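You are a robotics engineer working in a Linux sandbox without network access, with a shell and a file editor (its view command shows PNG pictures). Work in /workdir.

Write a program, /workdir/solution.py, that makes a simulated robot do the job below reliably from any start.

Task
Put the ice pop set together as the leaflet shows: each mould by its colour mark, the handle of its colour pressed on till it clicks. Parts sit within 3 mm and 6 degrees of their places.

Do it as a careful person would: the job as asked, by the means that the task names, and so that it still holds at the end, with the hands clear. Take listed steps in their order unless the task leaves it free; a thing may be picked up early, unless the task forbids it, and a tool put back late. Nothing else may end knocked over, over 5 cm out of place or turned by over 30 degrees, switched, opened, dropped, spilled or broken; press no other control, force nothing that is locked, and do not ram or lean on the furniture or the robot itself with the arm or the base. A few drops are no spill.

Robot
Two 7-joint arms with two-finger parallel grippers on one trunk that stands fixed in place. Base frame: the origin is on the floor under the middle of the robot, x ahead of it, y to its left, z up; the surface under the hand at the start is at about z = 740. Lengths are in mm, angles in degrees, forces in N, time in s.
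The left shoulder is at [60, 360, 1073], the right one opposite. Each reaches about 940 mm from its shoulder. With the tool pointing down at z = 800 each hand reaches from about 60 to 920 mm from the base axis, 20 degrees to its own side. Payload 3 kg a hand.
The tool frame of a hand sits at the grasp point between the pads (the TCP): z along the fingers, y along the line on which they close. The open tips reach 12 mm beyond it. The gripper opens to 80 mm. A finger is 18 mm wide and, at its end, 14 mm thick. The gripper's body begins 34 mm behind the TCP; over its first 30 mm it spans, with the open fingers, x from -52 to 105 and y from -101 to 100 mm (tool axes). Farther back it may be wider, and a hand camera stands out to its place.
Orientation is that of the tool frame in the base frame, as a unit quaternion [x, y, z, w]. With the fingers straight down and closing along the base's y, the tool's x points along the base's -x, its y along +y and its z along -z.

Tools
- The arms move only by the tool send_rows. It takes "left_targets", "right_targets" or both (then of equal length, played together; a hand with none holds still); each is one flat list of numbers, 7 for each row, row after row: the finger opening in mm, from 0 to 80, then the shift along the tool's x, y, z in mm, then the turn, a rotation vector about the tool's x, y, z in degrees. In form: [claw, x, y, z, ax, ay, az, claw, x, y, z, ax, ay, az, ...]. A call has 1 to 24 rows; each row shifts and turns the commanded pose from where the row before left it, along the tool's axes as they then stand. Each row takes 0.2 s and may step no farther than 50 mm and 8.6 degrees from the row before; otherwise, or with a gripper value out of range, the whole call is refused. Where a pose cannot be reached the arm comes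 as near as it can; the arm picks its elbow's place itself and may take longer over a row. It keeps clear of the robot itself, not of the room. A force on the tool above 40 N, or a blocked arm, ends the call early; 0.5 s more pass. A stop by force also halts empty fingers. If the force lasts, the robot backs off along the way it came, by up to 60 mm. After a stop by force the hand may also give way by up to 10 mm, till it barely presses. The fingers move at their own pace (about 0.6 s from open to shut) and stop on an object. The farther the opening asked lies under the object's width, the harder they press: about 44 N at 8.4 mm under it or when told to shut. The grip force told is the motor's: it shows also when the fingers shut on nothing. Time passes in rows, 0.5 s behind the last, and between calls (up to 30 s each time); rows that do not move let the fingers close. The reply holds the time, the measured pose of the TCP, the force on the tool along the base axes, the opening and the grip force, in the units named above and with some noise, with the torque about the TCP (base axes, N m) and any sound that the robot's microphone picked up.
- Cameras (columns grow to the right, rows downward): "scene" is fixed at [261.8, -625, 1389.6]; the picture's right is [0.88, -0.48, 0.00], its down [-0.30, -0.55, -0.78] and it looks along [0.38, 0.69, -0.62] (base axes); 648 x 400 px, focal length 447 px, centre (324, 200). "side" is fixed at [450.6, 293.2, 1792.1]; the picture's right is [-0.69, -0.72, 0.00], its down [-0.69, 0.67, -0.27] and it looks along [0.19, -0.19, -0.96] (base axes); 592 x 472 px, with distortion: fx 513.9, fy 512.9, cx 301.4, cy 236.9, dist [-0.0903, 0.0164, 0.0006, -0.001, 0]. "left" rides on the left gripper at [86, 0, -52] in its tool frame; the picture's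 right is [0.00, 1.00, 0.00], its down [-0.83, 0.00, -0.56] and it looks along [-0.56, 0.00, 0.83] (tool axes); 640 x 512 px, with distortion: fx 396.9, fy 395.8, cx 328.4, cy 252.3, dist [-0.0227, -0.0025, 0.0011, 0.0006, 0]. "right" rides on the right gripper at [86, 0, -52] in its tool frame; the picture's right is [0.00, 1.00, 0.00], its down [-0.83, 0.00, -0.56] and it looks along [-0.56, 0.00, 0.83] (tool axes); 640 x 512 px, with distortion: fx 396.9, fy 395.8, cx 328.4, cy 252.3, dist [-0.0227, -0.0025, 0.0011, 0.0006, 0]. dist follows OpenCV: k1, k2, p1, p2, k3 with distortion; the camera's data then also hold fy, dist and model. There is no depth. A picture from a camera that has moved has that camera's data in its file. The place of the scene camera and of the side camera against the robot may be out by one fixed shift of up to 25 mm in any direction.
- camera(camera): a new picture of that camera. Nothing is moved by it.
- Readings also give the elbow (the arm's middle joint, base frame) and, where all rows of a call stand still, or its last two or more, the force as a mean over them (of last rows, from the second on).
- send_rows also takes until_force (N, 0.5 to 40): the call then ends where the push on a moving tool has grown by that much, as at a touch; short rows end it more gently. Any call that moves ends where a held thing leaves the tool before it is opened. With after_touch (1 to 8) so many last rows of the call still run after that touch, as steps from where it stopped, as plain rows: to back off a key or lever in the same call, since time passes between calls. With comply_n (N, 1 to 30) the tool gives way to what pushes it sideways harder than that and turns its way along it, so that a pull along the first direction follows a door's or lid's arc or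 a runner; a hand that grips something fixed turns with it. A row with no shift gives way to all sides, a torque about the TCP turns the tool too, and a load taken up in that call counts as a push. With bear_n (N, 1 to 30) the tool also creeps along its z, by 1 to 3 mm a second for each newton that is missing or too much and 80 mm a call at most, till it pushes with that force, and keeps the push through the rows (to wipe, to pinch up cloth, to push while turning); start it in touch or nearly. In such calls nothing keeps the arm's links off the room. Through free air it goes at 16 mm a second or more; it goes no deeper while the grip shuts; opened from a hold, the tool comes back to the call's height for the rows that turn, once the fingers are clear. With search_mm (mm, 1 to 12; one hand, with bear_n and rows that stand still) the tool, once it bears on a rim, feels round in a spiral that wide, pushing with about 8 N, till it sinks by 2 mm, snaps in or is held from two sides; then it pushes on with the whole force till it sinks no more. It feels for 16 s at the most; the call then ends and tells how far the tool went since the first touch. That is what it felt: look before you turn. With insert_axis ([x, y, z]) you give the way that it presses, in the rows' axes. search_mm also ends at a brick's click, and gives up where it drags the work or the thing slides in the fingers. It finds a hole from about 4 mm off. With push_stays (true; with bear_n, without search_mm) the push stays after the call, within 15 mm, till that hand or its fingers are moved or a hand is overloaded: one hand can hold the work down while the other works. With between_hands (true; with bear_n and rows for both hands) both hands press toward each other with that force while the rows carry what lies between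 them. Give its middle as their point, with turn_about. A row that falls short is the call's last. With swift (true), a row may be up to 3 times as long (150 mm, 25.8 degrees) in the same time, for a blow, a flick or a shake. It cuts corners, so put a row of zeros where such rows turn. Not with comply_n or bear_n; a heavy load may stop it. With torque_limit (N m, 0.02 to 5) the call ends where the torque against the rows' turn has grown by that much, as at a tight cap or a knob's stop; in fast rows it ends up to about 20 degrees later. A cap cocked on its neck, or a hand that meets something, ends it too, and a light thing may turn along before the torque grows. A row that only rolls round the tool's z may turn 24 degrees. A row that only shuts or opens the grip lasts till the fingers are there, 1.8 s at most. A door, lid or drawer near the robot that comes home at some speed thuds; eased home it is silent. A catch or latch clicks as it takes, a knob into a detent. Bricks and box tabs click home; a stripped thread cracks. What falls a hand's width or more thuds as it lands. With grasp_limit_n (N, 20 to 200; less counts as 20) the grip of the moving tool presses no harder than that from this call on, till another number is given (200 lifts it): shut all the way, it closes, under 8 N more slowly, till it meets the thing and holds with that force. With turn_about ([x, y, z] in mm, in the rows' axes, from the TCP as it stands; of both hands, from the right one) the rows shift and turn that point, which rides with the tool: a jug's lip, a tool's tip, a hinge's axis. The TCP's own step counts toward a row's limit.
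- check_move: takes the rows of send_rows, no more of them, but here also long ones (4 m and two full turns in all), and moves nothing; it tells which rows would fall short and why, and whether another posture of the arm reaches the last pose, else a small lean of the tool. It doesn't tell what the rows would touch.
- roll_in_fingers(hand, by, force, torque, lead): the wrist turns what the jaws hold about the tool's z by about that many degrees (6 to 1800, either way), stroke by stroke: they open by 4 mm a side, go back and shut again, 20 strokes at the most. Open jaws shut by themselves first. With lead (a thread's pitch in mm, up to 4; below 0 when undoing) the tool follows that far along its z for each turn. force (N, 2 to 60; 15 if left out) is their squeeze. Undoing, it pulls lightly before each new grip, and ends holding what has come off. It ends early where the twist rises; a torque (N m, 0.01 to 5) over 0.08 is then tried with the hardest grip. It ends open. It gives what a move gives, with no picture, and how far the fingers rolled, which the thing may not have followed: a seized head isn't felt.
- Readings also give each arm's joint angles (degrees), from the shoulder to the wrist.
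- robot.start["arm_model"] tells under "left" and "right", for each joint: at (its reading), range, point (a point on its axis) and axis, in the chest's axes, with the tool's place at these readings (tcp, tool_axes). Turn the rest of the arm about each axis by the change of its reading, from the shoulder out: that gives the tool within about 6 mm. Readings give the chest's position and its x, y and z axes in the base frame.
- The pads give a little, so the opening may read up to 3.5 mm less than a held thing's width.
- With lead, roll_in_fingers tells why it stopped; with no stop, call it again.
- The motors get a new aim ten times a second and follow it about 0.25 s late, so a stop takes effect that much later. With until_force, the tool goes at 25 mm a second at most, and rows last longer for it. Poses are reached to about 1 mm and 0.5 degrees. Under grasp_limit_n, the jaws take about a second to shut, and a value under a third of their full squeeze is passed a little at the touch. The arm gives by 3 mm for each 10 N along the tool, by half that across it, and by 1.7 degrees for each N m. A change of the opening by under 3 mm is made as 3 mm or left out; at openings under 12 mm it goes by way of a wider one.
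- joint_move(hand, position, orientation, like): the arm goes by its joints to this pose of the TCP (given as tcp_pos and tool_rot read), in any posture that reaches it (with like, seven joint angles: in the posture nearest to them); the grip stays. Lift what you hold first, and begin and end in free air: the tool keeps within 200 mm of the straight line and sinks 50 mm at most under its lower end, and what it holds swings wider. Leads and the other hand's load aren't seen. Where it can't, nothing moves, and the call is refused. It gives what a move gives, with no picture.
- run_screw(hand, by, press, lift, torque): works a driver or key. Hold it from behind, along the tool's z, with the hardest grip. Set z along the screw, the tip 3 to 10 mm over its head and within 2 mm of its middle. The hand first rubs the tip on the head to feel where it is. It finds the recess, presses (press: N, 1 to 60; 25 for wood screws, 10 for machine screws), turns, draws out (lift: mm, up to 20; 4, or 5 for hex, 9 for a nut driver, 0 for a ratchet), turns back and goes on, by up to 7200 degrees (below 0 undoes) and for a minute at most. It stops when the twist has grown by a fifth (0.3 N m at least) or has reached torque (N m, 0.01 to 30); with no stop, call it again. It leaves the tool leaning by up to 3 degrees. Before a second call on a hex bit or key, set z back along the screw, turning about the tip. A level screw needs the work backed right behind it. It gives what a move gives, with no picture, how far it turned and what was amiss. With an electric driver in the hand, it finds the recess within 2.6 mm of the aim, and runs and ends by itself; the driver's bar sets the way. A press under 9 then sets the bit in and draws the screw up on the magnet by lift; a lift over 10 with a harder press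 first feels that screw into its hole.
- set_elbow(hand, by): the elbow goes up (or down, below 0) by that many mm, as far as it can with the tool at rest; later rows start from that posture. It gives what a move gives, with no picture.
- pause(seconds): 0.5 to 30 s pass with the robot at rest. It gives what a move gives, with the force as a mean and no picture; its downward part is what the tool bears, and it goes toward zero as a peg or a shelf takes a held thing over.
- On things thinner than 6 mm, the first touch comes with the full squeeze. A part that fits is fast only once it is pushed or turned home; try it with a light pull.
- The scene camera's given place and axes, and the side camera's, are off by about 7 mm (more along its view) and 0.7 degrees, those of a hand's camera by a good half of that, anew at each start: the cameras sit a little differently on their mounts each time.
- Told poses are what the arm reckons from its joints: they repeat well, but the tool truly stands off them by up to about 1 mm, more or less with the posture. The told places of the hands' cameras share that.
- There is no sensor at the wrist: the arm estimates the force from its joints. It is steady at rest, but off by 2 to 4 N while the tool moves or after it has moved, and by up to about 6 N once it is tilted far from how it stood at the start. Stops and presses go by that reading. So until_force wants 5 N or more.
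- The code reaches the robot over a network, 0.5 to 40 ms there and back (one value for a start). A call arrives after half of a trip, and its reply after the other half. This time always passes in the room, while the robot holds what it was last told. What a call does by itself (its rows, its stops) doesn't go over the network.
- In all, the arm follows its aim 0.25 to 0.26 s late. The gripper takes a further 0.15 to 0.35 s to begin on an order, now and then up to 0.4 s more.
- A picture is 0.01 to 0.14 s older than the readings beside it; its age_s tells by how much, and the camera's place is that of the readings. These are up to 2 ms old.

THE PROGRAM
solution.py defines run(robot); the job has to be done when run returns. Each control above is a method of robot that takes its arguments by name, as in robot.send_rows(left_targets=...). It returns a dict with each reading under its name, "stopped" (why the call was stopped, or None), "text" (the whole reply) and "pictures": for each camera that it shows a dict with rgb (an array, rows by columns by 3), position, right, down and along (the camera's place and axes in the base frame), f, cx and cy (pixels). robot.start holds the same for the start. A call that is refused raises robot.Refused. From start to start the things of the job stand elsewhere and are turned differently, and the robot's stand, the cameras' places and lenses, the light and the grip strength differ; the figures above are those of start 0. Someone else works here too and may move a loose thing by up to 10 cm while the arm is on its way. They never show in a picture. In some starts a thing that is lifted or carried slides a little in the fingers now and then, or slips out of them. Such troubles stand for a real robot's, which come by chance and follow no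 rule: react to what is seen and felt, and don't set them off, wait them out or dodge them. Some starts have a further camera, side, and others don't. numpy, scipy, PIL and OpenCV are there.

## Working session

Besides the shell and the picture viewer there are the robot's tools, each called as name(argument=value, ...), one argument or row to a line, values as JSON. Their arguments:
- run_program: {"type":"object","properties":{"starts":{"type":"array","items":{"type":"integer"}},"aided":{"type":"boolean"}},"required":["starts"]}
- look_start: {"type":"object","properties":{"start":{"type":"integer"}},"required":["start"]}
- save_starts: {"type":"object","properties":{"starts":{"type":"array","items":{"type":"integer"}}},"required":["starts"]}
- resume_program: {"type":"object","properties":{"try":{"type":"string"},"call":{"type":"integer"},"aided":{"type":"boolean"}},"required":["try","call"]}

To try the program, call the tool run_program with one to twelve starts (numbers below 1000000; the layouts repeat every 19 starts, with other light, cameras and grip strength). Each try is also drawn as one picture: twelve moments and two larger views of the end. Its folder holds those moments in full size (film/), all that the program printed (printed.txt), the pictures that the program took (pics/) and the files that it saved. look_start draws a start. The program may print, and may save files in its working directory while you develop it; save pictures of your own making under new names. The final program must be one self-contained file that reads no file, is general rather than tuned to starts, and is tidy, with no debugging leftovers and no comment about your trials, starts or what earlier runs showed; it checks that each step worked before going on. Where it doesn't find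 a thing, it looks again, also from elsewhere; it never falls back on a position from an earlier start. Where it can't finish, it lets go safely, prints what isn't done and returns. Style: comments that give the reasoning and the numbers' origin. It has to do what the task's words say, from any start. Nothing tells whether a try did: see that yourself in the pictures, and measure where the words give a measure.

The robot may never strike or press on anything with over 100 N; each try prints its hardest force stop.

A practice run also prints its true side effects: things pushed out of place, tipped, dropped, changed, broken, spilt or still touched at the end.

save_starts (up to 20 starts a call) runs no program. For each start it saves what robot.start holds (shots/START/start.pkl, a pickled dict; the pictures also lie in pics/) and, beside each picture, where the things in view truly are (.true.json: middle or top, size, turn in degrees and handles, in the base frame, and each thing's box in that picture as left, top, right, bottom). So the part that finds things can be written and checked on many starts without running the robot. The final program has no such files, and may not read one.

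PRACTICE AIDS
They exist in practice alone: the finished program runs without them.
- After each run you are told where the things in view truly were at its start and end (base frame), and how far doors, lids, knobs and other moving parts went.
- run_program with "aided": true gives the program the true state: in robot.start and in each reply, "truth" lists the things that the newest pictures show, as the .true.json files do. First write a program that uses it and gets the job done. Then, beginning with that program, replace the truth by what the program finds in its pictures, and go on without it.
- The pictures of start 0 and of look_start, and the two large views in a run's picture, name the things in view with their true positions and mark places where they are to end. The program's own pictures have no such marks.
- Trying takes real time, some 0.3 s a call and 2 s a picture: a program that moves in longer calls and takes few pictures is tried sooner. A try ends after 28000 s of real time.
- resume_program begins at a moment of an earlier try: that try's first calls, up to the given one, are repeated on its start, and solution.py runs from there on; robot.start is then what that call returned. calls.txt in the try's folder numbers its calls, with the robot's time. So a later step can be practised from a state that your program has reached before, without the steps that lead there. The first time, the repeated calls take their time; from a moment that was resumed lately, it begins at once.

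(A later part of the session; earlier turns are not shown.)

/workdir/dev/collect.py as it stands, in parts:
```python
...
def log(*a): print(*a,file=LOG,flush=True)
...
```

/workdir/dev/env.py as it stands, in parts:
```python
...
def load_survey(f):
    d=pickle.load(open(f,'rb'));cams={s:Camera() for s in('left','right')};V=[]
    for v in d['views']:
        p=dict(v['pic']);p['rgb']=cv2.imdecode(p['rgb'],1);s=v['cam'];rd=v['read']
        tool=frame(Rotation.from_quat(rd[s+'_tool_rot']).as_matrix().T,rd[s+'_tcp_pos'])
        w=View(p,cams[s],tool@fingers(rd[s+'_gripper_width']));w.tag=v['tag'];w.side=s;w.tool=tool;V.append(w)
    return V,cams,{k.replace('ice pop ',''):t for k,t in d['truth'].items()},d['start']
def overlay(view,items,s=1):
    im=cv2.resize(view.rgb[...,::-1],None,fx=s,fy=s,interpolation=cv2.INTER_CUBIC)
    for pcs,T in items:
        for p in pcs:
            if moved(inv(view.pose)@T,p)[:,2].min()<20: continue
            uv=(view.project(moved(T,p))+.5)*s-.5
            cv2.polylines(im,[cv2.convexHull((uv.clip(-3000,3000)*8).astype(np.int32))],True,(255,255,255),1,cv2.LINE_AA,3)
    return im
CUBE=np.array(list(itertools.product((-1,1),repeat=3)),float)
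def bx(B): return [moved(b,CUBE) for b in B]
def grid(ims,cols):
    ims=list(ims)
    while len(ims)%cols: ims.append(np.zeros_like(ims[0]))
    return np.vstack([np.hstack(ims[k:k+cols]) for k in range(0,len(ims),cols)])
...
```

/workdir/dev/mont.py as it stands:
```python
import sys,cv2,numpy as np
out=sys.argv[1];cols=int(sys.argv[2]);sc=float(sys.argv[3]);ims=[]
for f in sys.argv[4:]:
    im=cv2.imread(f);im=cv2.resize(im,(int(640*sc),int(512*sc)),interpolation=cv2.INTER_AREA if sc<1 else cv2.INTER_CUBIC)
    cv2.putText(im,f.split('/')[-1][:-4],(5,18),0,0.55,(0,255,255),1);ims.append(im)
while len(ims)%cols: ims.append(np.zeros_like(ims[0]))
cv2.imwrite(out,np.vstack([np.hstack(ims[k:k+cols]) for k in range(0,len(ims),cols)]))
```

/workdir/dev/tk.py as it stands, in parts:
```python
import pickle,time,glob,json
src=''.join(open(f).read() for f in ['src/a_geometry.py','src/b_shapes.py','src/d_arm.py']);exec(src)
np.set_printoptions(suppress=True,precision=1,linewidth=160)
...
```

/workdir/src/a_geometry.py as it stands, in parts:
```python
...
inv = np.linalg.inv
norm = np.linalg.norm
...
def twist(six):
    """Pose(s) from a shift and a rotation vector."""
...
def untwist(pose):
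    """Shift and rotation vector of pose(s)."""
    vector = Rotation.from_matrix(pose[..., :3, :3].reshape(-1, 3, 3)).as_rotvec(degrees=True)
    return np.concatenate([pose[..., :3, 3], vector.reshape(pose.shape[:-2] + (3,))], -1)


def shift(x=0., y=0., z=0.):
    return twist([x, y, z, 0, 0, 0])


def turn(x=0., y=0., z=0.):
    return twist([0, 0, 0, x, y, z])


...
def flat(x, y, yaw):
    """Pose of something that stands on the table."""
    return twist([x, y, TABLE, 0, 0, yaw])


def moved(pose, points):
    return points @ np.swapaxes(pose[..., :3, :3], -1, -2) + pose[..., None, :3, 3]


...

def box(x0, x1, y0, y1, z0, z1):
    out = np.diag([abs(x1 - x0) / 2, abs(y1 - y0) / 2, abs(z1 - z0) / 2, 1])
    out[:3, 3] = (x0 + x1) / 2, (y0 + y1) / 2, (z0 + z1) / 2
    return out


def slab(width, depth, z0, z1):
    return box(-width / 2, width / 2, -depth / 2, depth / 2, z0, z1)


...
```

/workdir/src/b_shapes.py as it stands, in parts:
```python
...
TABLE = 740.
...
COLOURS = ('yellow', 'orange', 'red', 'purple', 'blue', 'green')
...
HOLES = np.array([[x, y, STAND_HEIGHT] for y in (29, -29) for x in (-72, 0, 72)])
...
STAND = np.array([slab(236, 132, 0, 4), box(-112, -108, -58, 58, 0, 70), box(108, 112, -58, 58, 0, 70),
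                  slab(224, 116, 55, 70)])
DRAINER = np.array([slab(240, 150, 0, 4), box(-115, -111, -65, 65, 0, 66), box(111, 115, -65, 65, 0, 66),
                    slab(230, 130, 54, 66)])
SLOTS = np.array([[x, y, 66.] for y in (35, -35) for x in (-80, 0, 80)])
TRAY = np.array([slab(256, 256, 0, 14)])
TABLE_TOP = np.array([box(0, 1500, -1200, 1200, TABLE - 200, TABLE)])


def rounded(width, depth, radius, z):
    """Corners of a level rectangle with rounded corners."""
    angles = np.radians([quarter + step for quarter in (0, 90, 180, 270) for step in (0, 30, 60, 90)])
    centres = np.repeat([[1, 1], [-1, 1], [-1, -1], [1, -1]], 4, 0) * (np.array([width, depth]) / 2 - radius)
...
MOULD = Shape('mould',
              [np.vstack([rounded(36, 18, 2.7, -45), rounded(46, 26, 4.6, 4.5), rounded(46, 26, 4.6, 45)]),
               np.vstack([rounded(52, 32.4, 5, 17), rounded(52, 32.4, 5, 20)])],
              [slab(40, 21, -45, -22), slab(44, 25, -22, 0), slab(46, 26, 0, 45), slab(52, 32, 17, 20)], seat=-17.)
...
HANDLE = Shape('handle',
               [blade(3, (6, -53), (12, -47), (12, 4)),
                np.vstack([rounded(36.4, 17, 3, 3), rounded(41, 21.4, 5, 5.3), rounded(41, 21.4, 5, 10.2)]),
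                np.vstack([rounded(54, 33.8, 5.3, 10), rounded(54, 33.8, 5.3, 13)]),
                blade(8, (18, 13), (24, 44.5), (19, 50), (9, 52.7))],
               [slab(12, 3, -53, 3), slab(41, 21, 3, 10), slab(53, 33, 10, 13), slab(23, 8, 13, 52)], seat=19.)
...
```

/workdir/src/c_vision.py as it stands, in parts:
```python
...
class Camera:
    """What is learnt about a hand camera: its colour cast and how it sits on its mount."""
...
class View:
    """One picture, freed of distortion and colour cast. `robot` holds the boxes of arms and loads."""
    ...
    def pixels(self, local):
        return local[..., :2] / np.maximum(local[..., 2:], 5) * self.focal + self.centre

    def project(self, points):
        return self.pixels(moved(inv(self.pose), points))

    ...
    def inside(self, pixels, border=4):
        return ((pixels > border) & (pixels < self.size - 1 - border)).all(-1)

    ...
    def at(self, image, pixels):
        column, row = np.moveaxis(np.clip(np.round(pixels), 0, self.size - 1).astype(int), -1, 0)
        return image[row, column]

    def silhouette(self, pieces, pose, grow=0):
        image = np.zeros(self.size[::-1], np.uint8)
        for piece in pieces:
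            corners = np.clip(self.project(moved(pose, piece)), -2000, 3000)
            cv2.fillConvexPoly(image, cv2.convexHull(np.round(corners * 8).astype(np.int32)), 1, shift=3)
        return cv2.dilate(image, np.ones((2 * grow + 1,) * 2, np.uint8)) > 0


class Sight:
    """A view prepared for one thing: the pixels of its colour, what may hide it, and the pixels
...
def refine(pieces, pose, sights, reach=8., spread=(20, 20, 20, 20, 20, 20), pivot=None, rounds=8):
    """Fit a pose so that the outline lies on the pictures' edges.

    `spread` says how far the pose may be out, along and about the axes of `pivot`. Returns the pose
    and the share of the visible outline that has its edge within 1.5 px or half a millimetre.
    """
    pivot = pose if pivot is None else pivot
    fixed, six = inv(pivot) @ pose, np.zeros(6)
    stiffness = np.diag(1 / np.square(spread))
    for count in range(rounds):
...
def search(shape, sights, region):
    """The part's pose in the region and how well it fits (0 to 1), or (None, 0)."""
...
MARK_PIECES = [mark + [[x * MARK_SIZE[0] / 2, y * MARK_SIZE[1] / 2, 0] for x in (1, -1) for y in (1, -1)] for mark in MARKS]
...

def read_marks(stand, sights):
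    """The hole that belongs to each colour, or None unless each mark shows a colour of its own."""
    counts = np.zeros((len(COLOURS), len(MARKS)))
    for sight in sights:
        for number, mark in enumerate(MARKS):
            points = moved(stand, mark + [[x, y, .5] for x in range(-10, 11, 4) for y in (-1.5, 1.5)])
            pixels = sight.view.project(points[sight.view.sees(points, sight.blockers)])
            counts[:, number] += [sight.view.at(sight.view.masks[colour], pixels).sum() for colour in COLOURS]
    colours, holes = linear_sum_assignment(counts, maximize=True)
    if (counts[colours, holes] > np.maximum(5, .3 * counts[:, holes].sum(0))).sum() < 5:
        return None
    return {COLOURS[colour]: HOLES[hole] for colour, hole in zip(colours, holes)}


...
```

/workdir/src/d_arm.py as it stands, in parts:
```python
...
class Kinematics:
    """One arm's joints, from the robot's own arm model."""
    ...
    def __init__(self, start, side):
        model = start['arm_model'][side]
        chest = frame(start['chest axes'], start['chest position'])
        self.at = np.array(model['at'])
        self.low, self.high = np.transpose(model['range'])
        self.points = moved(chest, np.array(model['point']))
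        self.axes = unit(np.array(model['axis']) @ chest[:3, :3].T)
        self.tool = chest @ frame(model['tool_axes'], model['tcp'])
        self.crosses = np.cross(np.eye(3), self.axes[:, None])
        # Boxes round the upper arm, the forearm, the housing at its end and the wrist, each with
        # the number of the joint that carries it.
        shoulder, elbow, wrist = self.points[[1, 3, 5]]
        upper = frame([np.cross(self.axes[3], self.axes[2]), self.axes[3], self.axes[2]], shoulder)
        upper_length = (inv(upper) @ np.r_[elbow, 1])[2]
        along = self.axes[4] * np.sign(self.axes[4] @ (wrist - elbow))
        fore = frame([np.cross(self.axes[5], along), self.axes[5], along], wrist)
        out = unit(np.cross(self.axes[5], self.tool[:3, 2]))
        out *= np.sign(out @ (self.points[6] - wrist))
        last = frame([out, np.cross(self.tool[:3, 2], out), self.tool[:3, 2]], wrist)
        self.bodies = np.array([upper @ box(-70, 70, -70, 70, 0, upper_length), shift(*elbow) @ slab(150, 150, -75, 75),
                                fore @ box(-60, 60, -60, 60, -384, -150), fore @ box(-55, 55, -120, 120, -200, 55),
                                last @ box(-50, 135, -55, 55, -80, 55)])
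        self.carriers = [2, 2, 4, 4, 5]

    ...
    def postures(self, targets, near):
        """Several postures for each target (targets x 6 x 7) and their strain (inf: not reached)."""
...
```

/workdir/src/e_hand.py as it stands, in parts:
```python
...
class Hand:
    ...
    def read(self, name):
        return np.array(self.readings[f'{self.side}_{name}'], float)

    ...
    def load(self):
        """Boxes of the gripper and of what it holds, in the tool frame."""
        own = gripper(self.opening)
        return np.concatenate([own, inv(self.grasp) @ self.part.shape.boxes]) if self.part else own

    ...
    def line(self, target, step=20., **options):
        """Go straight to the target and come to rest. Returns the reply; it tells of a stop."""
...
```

View /workdir/start0/pics/000_scene.png

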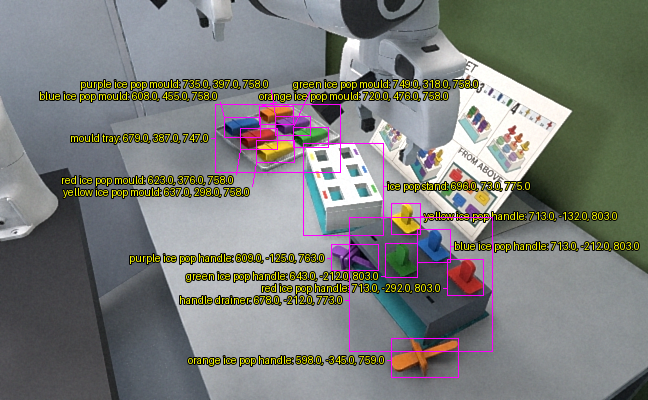

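```bash
cd /workdir && ls runs/006_start9 runs/006_start9/pics && python dev/mont.py my/a.png 3 0.9 runs/006_start9/pics/*.png && cat shots/9/pics/*scene*.true.json | head -60; ls shots/9 shots/9/pics
```

```text
runs/006_start9:
calls.txt
film
film.png
log.txt
pics
printed.txt
solution.py
survey.pkl

runs/006_start9/pics:
000_left.json
000_left.png
000_right.json
000_right.png
000_scene.json
000_scene.png
000_side.json
000_side.png
003_left.json
003_left.png
007_left.json
007_left.png
012_left.json
012_left.png
016_left.json
016_left.png
022_right.json
022_right.png
027_right.json
027_right.png
032_right.json
032_right.png
035_right.json
035_right.png
040_right.json
040_right.png
045_right.json
045_right.png
{"time_s": 0.0, "things": [{"name": "ice pop stand", "centre": [631.0, 106.0, 775.0], "size": [236.0, 132.0, 70.0], "yaw": -155.0, "tilt": 0, "foot_top_z": [740.0, 810.0], "box": [287, 147, 393, 207]}, {"name": "red ice pop mould", "centre": [658.0, 415.0, 758.0], "size": [52.0, 32.0, 90.0], "yaw": -95.0, "tilt": 84, "foot_top_z": [738.0, 779.0], "box": [376, 102, 412, 127]}, {"name": "orange ice pop mould", "centre": [778.0, 484.0, 758.0], "size": [52.0, 32.0, 90.0], "yaw": -95.0, "tilt": 84, "foot_top_z": [738.0, 779.0], "box": [426, 100, 463, 124]}, {"name": "yellow ice pop mould", "centre": [650.0, 335.0, 758.0], "size": [52.0, 32.0, 90.0], "yaw": -95.0, "tilt": 84, "foot_top_z": [738.0, 779.0], "box": [362, 116, 400, 142]}, {"name": "green ice pop mould", "centre": [764.0, 325.0, 758.0], "size": [52.0, 32.0, 90.0], "yaw": -95.0, "tilt": 84, "foot_top_z": [738.0, 779.0], "box": [402, 129, 442, 156]}, {"name": "blue ice pop mould", "centre": [665.0, 495.0, 758.0], "size": [52.0, 32.0, 90.0], "yaw": -95.0, "tilt": 84, "foot_top_z": [738.0, 779.0], "box": [388, 89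, 423, 112]}, {"name": "purple ice pop mould", "centre": [771.0, 405.0, 758.0], "size": [52.0, 32.0, 90.0], "yaw": -95.0, "tilt": 84, "foot_top_z": [738.0, 779.0], "box": [414, 114, 453, 140]}, {"name": "red ice pop handle", "centre": [725.0, -312.0, 803.0], "size": [52.0, 32.0, 106.0], "yaw": -93.0, "tilt": 0, "foot_top_z": [750.0, 856.0], "box": [270, 316, 304, 353]}, {"name": "orange ice pop handle", "centre": [667.0, -352.0, 803.0], "size": [52.0, 32.0, 106.0], "yaw": -112.0, "tilt": 2, "foot_top_z": [749.0, 857.0], "box": [221, 325, 261, 362]}, {"name": "yellow ice pop handle", "centre": [732.0, -152.0, 803.0], "size": [52.0, 32.0, 106.0], "yaw": -93.0, "tilt": 0, "foot_top_z": [750.0, 856.0], "box": [319, 244, 348, 276]}, {"name": "green ice pop handle", "centre": [598.0, -286.0, 758.0], "size": [52.0, 32.0, 106.0], "yaw": 100.0, "tilt": 99, "foot_top_z": [734.0, 782.0], "box": [204, 296, 253, 324]}, {"name": "blue ice pop handle", "centre": [729.0, -232.0, 803.0], "size": [52.0, 32.0, 106.0], "yaw": -93.0, "tilt": 0, "foot_top_z": [750.0, 856.0], "box": [296, 277, 328, 312]}, {"name": "purple ice pop handle", "centre": [603.0, -110.0, 762.0], "size": [52.0, 32.0, 106.0], "yaw": 175.0, "tilt": 109, "foot_top_z": [727.0, 797.0], "box": [266, 228, 301, 253]}, {"name": "handle drainer", "centre": [694.0, -230.0, 773.0], "size": [240.0, 150.0, 66.0], "yaw": -93.0, "tilt": 0, "foot_top_z": [740.0, 806.0], "box": [222, 232, 361, 389]}, {"name": "mould tray", "centre": [714.0, 410.0, 747.0], "size": [250.0, 250.0, 14.0], "yaw": -95.0, "tilt": 0, "foot_top_z": [740.0, 754.0], "box": [352, 90, 472, 165]}, {"name": "pop leaflet", "centre": [908.0, 21.0, 873.0], "size": [420.0, 193.0, 265.0], "yaw": -86.0, "tilt": 0, "foot_top_z": [740.0, 1005.0], "box": [372, 92, 524, 362]}]}shots/9:
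pics
start.pkl

shots/9/pics:
000_left.json
000_left.png
000_left.true.json
000_right.json
000_right.png
000_right.true.json
000_scene.json
000_scene.png
000_scene.true.json
000_side.json
000_side.png
000_side.true.json
```

```bash
cd /workdir && python dev/mont.py my/a.png 4 0.75 runs/006_start9/pics/*left.png runs/006_start9/pics/*right.png
```

```text
(no output)
```

View /workdir/my/a.png

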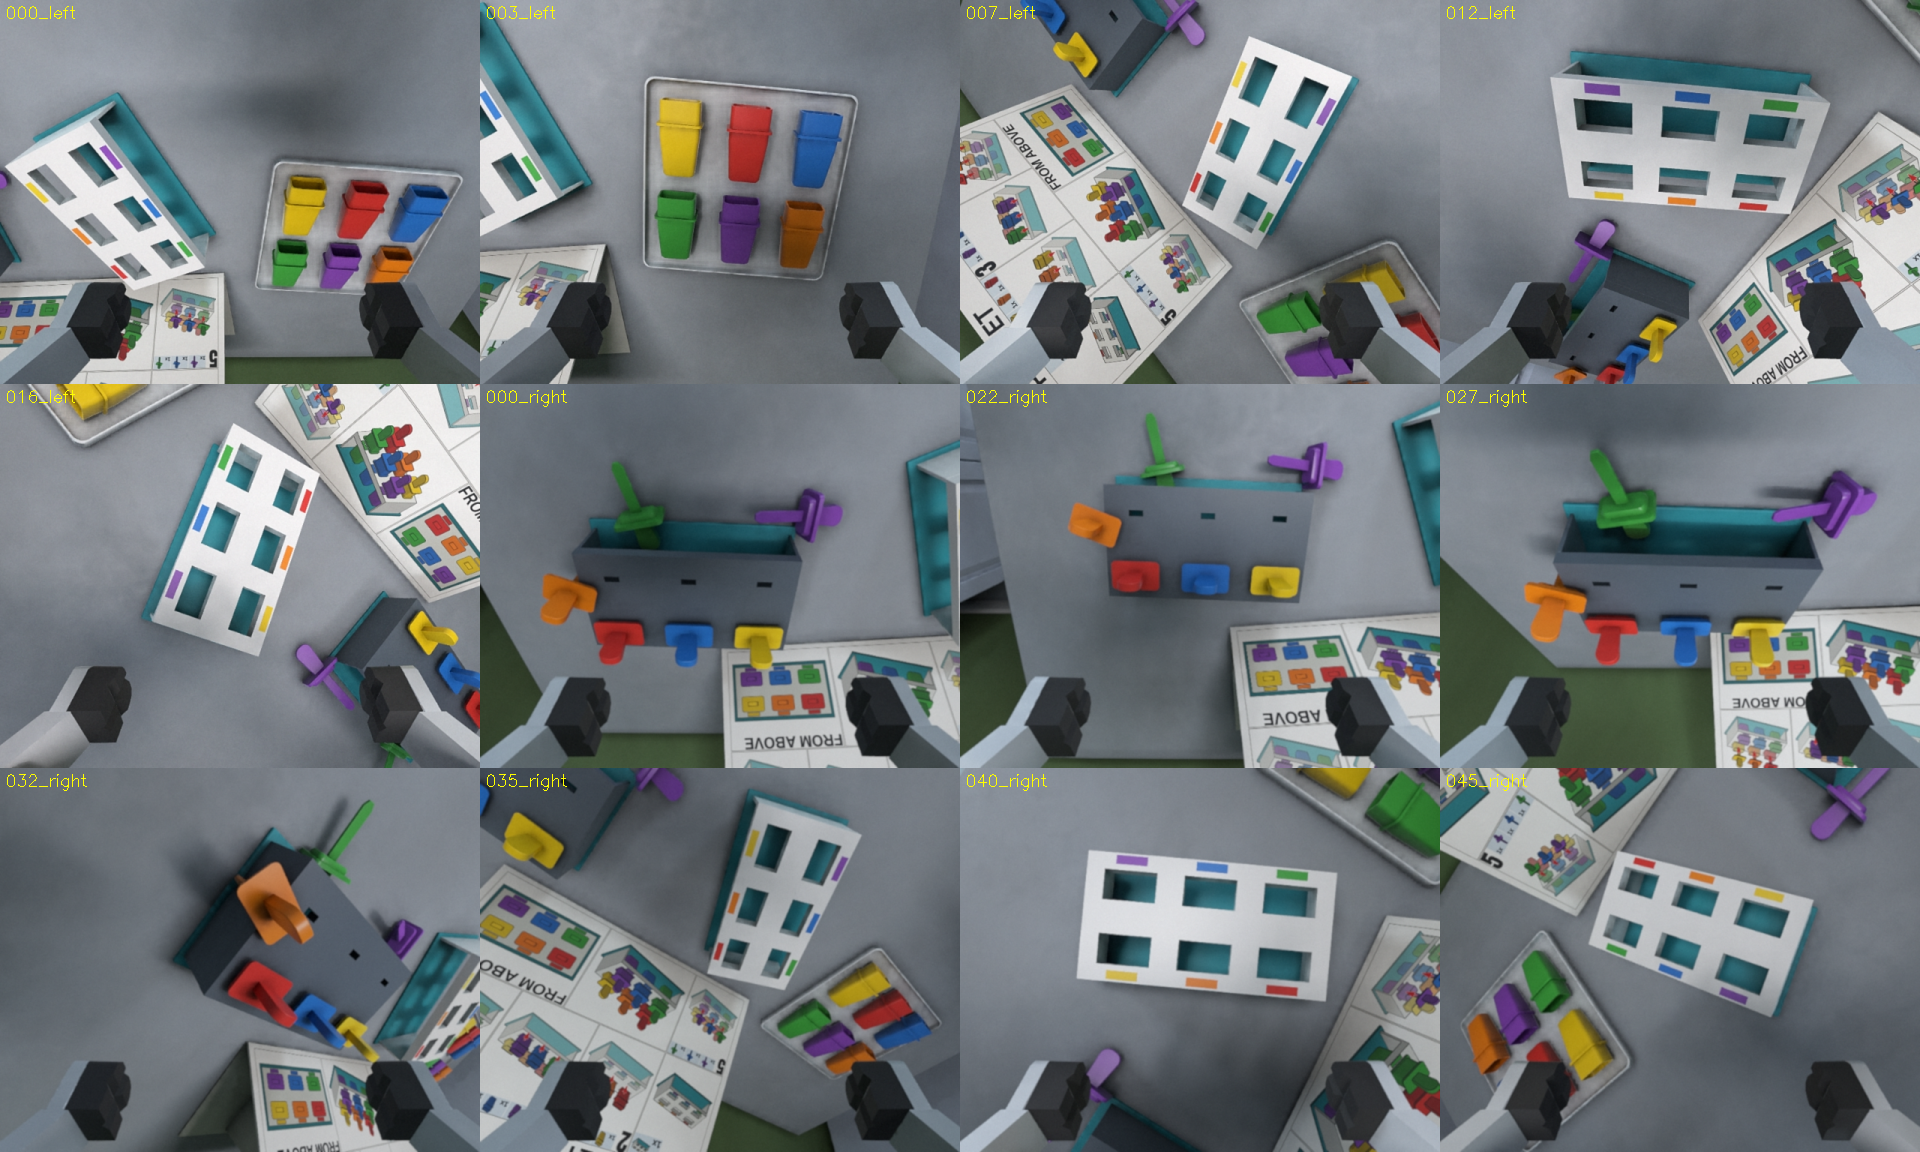

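```bash
cd /workdir && python - <<'E'
import re
s=open('src/b_shapes.py').read()
s=s.replace("""TRAY = np.array([slab(256, 256, 0, 14)])
""","""TRAY = np.array([slab(256, 256, 0, 14)])
# The leaflet is an A3 board that leans back at 62 degrees from its foot, with a prop behind it.
BOARD_SIZE = (420, 297)
BOARD = turn(x=62)
LEAFLET = np.array([BOARD @ box(-213, 213, -3, 300, -60, 3), box(-213, 213, 70, 196, 0, 130),
                    box(-213, 213, 135, 180, 0, 266)])
""")
open('src/b_shapes.py','w').write(s)
s=open('src/c_vision.py').read()
s=s.replace('''def read_marks(''','''def spot_leaflet(views, blockers):
    """Pose of the leaflet's foot: where the rim of its white board is brighter than what lies beside it."""
    width, length = BOARD_SIZE
    along, up = np.linspace(-width / 2 + 15, width / 2 - 15, 20), np.linspace(15, length - 15, 10)
    rim = np.array([[x, 0, 0, 0, -1, 0] for x in along] + [[x, length, 0, 0, 1, 0] for x in along]
                   + [[side * width / 2, y, 0, side, 0, 0] for side in (1, -1) for y in up])
    whites = [np.log(cv2.blur(view.rgb.min(2).astype(np.float32), (3, 3)) + 20) for view in views]
    # It faces the robot from behind the stand. A coarse grid over all such places, then finer ones.
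    best = np.array([880., 30, -90])
    for span, steps, gap in (((150, 200, 24), (31, 41, 13), 8), ((12, 12, 4), (9, 9, 9), 4), ((3, 3, 1), (7, 7, 5), 2)):
        places = best + np.array(list(itertools.product(*map(np.linspace, np.negative(span), span, steps))))
        boards = twist(np.insert(places, [2, 2, 2], [TABLE, 0, 0], 1)) @ BOARD
        score = 0
        for view, white in zip(views, whites):
            inner, outer = (view.pixels(moved(inv(view.pose) @ boards, rim[:, :3] + way * rim[:, 3:])) for way in (-gap, gap))
            covered = view.silhouette([moved(one, CUBE) for one in (*view.robot, *blockers)], np.eye(4), grow=4)
            seen = view.inside(inner) & view.inside(outer) & ~view.at(covered, inner) & ~view.at(covered, outer)
            score = score + (seen * np.clip(view.at(white, inner) - view.at(white, outer), -.25, .25)).sum(1)
        best = places[score.argmax()]
    return flat(*best)


def read_marks(''')
open('src/c_vision.py','w').write(s)
s=open('src/a_geometry.py').read()
s=s.replace('''def box(x0''','''CUBE = np.array(list(itertools.product((-1., 1.), repeat=3)))


def box(x0''')
open('src/a_geometry.py','w').write(s)
E
cat > dev/t2.py <<'E'
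exec(open('dev/env.py').read())
fix=pickle.load(open('my/fix.pkl','rb'));ims=[];out={}
for f in sorted(fix):
    V,cams,tr,st=load_survey(f);S,D,err,holes=fix[f]
    for s in cams: cams[s].error=err[s]
    t=time.time();L=spot_leaflet(V,np.concatenate([S@STAND,D@DRAINER]));t_=tr['pop leaflet']
    T=flat(*t_['centre'][:2],t_['yaw'])@shift(y=-96.5)
    print(f[9:16],untwist(inv(T)@L),round(time.time()-t,1));out[f]=L
    v=[v for v in V if v.tag=='stand'][0];ims.append(overlay(v,[(bx(LEAFLET),L)],.75))
cv2.imwrite('my/a.png',grid(ims,4));pickle.dump(out,open('my/leaf.pkl','wb'))
E
python dev/t2.py
```

```text
start1/ [ 0.9  3.4  0.   0.   0.  -0. ] 2.2
start12 [0.8 4.4 0.  0.  0.  0.5] 2.1
start15 [ 0.4  5.3  0.   0.   0.  -0. ] 2.1
start17 [-1.9  4.   0.   0.   0.   0. ] 2.3
start18 [-2.2  3.5  0.   0.   0.  -0.5] 2.3
start2/ [1.  4.5 0.  0.  0.  0. ] 2.2
start4/ [-0.6  3.5  0.   0.   0.   0. ] 2.1
start6/ [-0.6  3.5  0.   0.   0.   0. ] 2.1
start7/ [-0.5  3.3  0.   0.   0.  -0.5] 2.1
start8/ [49.4  4.6  0.   0.   0.   0.5] 2.2
start9/ [0.4 2.2 0.  0.  0.  0. ] 2.1
```

View /workdir/my/a.png

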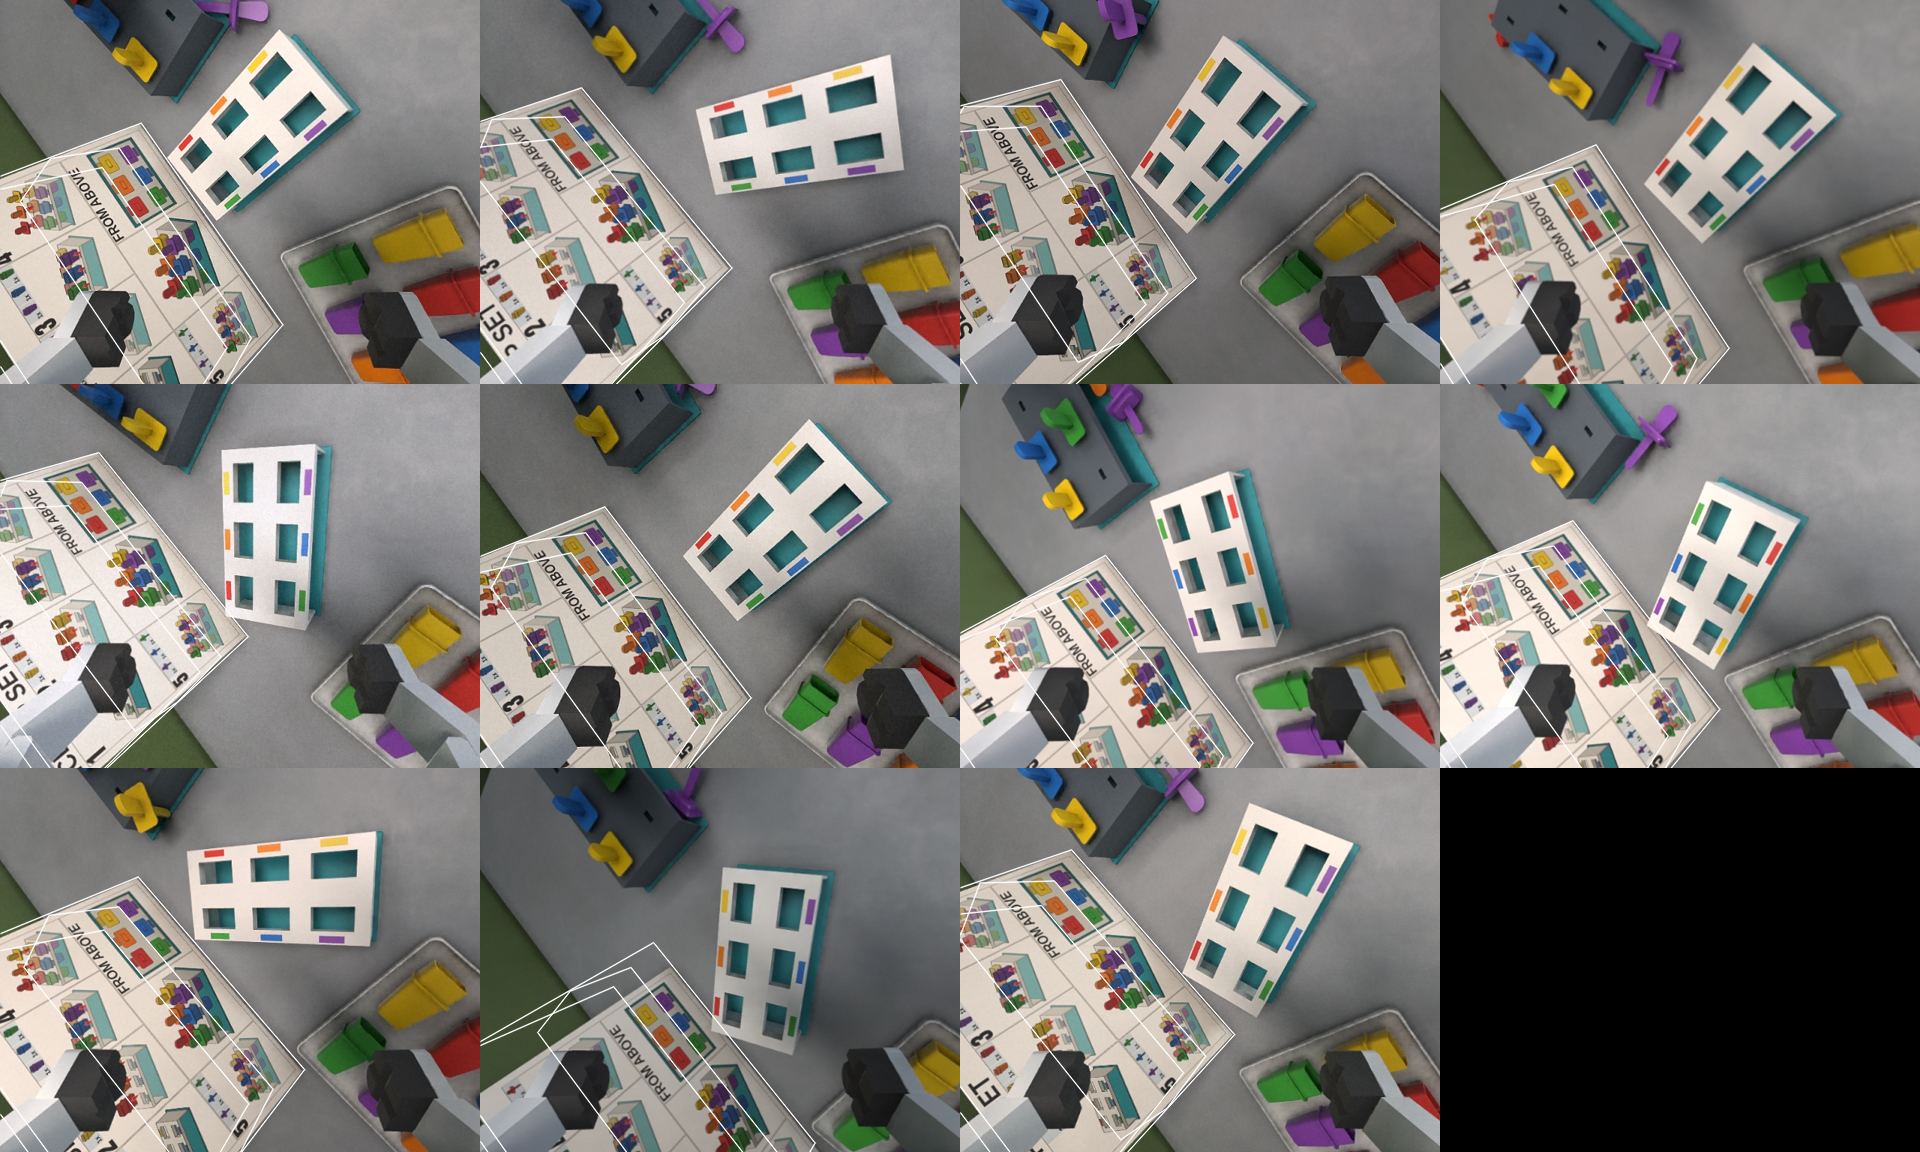

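```bash
cd /workdir && sed -i 's/((12, 12, 4), (9, 9, 9), 4), ((3, 3, 1), (7, 7, 5), 2))/((12, 80, 4), (9, 41, 9), 4), ((3, 4, 1), (7, 9, 5), 2))/' src/c_vision.py && python dev/t2.py && cat > dev/t3.py <<'E'
exec(open('dev/env.py').read())
fix=pickle.load(open('my/fix.pkl','rb'));leaf=pickle.load(open('my/leaf.pkl','rb'));out={}
for f in sorted(fix)[int(sys.argv[1])::2]:
    V,cams,tr,st=load_survey(f);S,D,err,holes=fix[f];L=leaf[f]
    for s in cams: cams[s].error=err[s]
    block=np.concatenate([S@STAND,D@DRAINER,L@LEAFLET]);P={}
    for shape,region in((MOULD,[(480,900),(120,700),(742,830)]),(HANDLE,[(450,920),(-520,30),(742,870)])):
        for c in COLOURS:
            t=time.time()
            tw=[([MARK_PIECES[norm(HOLES-holes[c],axis=1).argmin()]],S),([moved(LEAFLET[0],CUBE)],L)]
            sg=[Sight(v,c,np.concatenate([v.robot,block]),tw) for v in V]
            T,q=search(shape,sg,region);k=tr[c+' '+shape.name];P[c,shape.name]=T
            if T is None: print(f[9:16],c,shape.name,'NONE',k['centre']);continue
            tilt=np.degrees(np.arccos(T[2,2]));e=T[:3,3]-k['centre']
            if shape is HANDLE or q<.8 or norm(e)>2.5: print(f[9:16],c,shape.name,'q %.2f'%q,'err',e,'tilt %.0f/%d'%(tilt,k['tilt']),'t %.1f'%(time.time()-t),flush=True)
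    out[f]=P
pickle.dump(out,open('my/parts%s.pkl'%sys.argv[1],'wb'))
E
export OMP_NUM_THREADS=1 OPENBLAS_NUM_THREADS=1; (python dev/t3.py 0 > my/t0.txt 2>&1 & python dev/t3.py 1 > my/t1.txt 2>&1; wait); cat my/t0.txt my/t1.txt
```

```text
start1/ [ 0.9  3.4  0.   0.   0.  -0. ] 2.4
start12 [0.8 4.4 0.  0.  0.  0.5] 2.4
start15 [ 0.4  5.3  0.   0.   0.  -0. ] 2.4
start17 [-1.9  4.   0.   0.   0.   0. ] 2.5
start18 [-2.2  3.5  0.   0.   0.  -0.5] 2.5
start2/ [1.  4.5 0.  0.  0.  0. ] 2.5
start4/ [-0.6  3.5  0.   0.   0.   0. ] 2.4
start6/ [-0.6  3.5  0.   0.   0.   0. ] 2.7
start7/ [-0.5  3.3  0.   0.   0.  -0.5] 2.5
start8/ [-0.6  3.5  0.   0.   0.   0.5] 2.5
start9/ [0.4 2.2 0.  0.  0.  0. ] 2.4
start1/ blue mould q 0.86 err [ 1.2  1.2 -2.2] tilt 84/84 t 2.6
start1/ yellow handle q 0.98 err [0.5 0.7 0.8] tilt 0/0 t 0.9
start1/ orange handle q 0.96 err [1.  0.8 0.7] tilt 109/109 t 0.8
start1/ red handle q 0.94 err [0.3 0.7 1.1] tilt 0/0 t 0.8
start1/ purple handle q 0.91 err [ 1.2 -0.4 -0.1] tilt 106/106 t 0.9
start1/ blue handle q 0.93 err [ 0.5 -0.2  0.8] tilt 0/0 t 0.9
start1/ green handle q 0.95 err [1.3 0.8 1. ] tilt 0/0 t 0.9
start15 orange mould q 0.91 err [1.2 1.2 1.9] tilt 84/84 t 0.7
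start15 purple mould q 0.87 err [1.7 1.7 1.2] tilt 83/84 t 2.9
start15 blue mould q 0.89 err [1.8 2.4 1. ] tilt 85/84 t 1.7
start15 yellow handle q 0.98 err [ 0.2  0.1 -0.1] tilt 0/0 t 0.9
start15 orange handle q 0.96 err [-0.1  0.7  1.5] tilt 1/0 t 0.8
start15 red handle q 0.90 err [-0.1  0.2  1. ] tilt 0/0 t 0.9
start15 purple handle q 0.95 err [0.1 0.6 0.2] tilt 10/10 t 0.9
start15 blue handle q 0.93 err [-0.3 -0.   0.6] tilt 0/0 t 0.9
start15 green handle q 0.92 err [-0.2  0.4  0.6] tilt 106/106 t 0.7
start18 orange mould q 0.90 err [-0.9  2.1  1.7] tilt 85/84 t 0.7
start18 purple mould q 0.92 err [-0.8  2.   1.9] tilt 83/84 t 0.6
start18 blue mould q 0.89 err [-1.1  2.9  2. ] tilt 82/84 t 1.3
start18 yellow handle q 0.96 err [-1.   1.5 -0.2] tilt 0/0 t 0.9
start18 orange handle q 0.94 err [ 0.1  1.2 -0.3] tilt 104/104 t 0.8
start18 red handle q 0.93 err [-1.4  1.2  0.2] tilt 1/0 t 0.8
start18 purple handle q 0.85 err [-1.5  2.2 -0.2] tilt 106/106 t 1.1
start18 blue handle q 0.93 err [-1.2  0.9 -0.6] tilt 0/0 t 0.8
start18 green handle q 0.96 err [-0.4  1.   0.8] tilt 0/0 t 0.7
start4/ orange mould q 0.91 err [-0.1  1.2 -2.5] tilt 84/84 t 0.8
start4/ blue mould q 0.82 err [ 0.1  2.5 -3.6] tilt 84/84 t 1.5
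start4/ yellow handle q 0.96 err [ 0.3 -0.8  1.2] tilt 1/0 t 0.8
start4/ orange handle q 0.93 err [ 0.5 -0.2  1.7] tilt 106/106 t 0.8
start4/ red handle q 0.97 err [1.1 0.6 1.8] tilt 106/106 t 0.6
start4/ purple handle q 0.92 err [ 0.9 -0.5  0.4] tilt 109/109 t 0.8
start4/ blue handle q 0.93 err [ 0.3 -0.4  1.2] tilt 1/0 t 0.8
start4/ green handle q 0.97 err [-0.2 -0.2  1. ] tilt 1/0 t 0.8
start7/ yellow handle q 0.98 err [-0.  -0.4  0.6] tilt 6/6 t 0.9
start7/ orange handle q 0.97 err [-0.1  0.   2.1] tilt 110/109 t 0.7
start7/ red handle q 0.96 err [0.  0.5 1. ] tilt 108/109 t 1.0
start7/ purple handle q 0.96 err [0.2 0.  0.7] tilt 1/0 t 1.0
start7/ blue handle q 0.94 err [-0.1 -0.1  0.5] tilt 0/0 t 0.8
start7/ green handle q 0.91 err [-0.2  0.9  0.2] tilt 110/109 t 0.8
start9/ blue mould q 0.83 err [-0.9  2.6 -3.6] tilt 85/84 t 1.5
start9/ yellow handle q 0.97 err [-1.2  0.5  1.1] tilt 1/0 t 0.9
start9/ orange handle q 0.98 err [-0.7  0.3  1. ] tilt 2/2 t 0.7
start9/ red handle q 0.94 err [-1.3  0.6  1.4] tilt 0/0 t 0.8
start9/ purple handle q 0.94 err [-0.6 -0.6 -0.7] tilt 109/109 t 1.0
start9/ blue handle q 0.93 err [-1.8  0.5  0.9] tilt 0/0 t 0.9
start9/ green handle q 0.92 err [-0.8 -0.   0.3] tilt 99/99 t 0.7
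start12 blue mould q 0.83 err [ 1.3  2.4 -1.5] tilt 85/84 t 1.5
start12 yellow handle q 0.95 err [ 0.4 -0.1  0.8] tilt 1/0 t 0.9
start12 orange handle q 0.98 err [-0.4  0.7  0.9] tilt 0/0 t 0.8
start12 red handle q 0.96 err [0.2 0.1 0.9] tilt 0/0 t 0.8
start12 purple handle q 0.95 err [0.6 0.1 0. ] tilt 106/106 t 1.0
start12 blue handle q 0.91 err [ 0.5 -0.1  0.5] tilt 1/0 t 0.9
start12 green handle q 0.92 err [0.3 0.2 0.3] tilt 110/110 t 1.3
start17 blue mould q 0.85 err [ 0.3  3.3 -1.4] tilt 84/84 t 1.7
start17 yellow handle q 0.97 err [1.  1.9 1. ] tilt 1/0 t 1.1
start17 orange handle q 0.94 err [1.4 1.3 0.9] tilt 106/106 t 0.8
start17 red handle q 0.94 err [0.2 1.8 1.8] tilt 106/106 t 0.9
start17 purple handle q 0.95 err [ 0.8  1.4 -0.1] tilt 106/106 t 1.0
start17 blue handle q 0.94 err [1.5 1.8 0.6] tilt 0/0 t 0.9
start17 green handle q 0.88 err [ 1.1  1.4 -0.7] tilt 109/109 t 0.8
start2/ blue mould q 0.88 err [ 0.4  2.  -1.9] tilt 85/84 t 1.4
start2/ yellow handle q 0.96 err [-0.6 -0.5  0.7] tilt 1/0 t 0.9
start2/ orange handle q 0.95 err [-0.9  0.3  1.4] tilt 0/0 t 0.7
start2/ red handle q 0.94 err [-0.9 -0.3  0.9] tilt 0/0 t 0.8
start2/ purple handle q 0.86 err [-0.6 -0.3 -0. ] tilt 110/110 t 1.4
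start2/ blue handle q 0.93 err [-0.8 -0.4  0.9] tilt 1/0 t 0.8
start2/ green handle q 0.93 err [-0.7  0.  -0.3] tilt 106/106 t 0.7
start6/ blue mould q 0.81 err [-1.2  2.  -2.8] tilt 85/84 t 1.5
start6/ yellow handle q 0.93 err [-1.3 -0.3  1.2] tilt 1/0 t 0.8
start6/ orange handle q 0.94 err [-0.5 -1.   1.5] tilt 102/102 t 0.6
start6/ red handle q 0.96 err [-0.2  0.1  1.9] tilt 113/113 t 0.7
start6/ purple handle q 0.92 err [-0.3 -0.7 -0.1] tilt 106/106 t 0.9
start6/ blue handle q 0.91 err [-1.4 -0.4  1.1] tilt 0/0 t 0.8
start6/ green handle q 0.96 err [-1.2 -0.8  1. ] tilt 1/0 t 0.7
start8/ red mould q 0.93 err [-0.1 -0.  -2.7] tilt 86/84 t 0.7
start8/ blue mould q 0.90 err [-0.4  3.8 -8.4] tilt 87/84 t 0.7
start8/ yellow handle q 0.95 err [ 1.2 -0.8  1.2] tilt 1/0 t 0.9
start8/ orange handle q 0.97 err [ 1.5 -0.6  1.8] tilt 106/106 t 0.6
start8/ red handle q 0.98 err [ 0.9 -0.6  2.1] tilt 106/106 t 0.7
start8/ purple handle q 0.92 err [ 1.8 -0.7  0.1] tilt 106/106 t 1.5
start8/ blue handle q 0.92 err [ 1.2 -0.8  0.8] tilt 0/0 t 1.0
start8/ green handle q 0.95 err [ 1.2 -1.   1.3] tilt 1/0 t 0.9
```

```bash
cd /workdir
cat > dev/t4.py <<'E'
exec(open('dev/env.py').read())
ims=[]
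for n in (0,3,5,10,13,16):
    st=pickle.load(open(f'shots/{n}/start.pkl','rb'))
    g=np.stack(np.meshgrid(np.arange(1400,0,-4.),np.arange(1200,-1000,-4.),indexing='ij'),-1);P=np.dstack([g,np.full(g.shape[:2],740.)]).reshape(-1,3)
    for c in ('scene','side'):
        if c not in st['pictures']: ims.append(np.zeros_like(ims[0]));continue
        v=View(st['pictures'][c],Camera(),[]);uv=v.project(P);im=(v.at(v.rgb,uv)*v.inside(uv)[:,None]).reshape(*g.shape[:2],3)[...,::-1].astype(np.uint8).copy()
        for x in range(200,1400,200): cv2.line(im,(0,(1400-x)//4),(550,(1400-x)//4),(0,255,255),1);cv2.putText(im,str(x),(0,(1400-x)//4),0,.4,(0,255,255))
        for y in range(-800,1200,400): cv2.line(im,((1200-y)//4,0),((1200-y)//4,350),(0,255,255),1);cv2.putText(im,str(y),((1200-y)//4,10),0,.4,(0,255,255))
        ims.append(im)
cv2.imwrite('my/a.png',grid(ims,4))
m=st['arm_model']['left'];print(m['range'])
K=Kinematics(st,'left');T=np.array([shift(600,y,850)@turn(y=180) for y in np.linspace(-100,500,200)]);t=time.time();K.postures(T,K.EASY);print(time.time()-t)
E
python dev/t4.py
```

```text
[[-164.0, 164.0], [-99.0, 99.0], [-164.0, 164.0], [6.0, 174.0], [-164.0, 164.0], [-33.0, 179.0], [-209.0, 119.0]]
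0.21671795845031738
```

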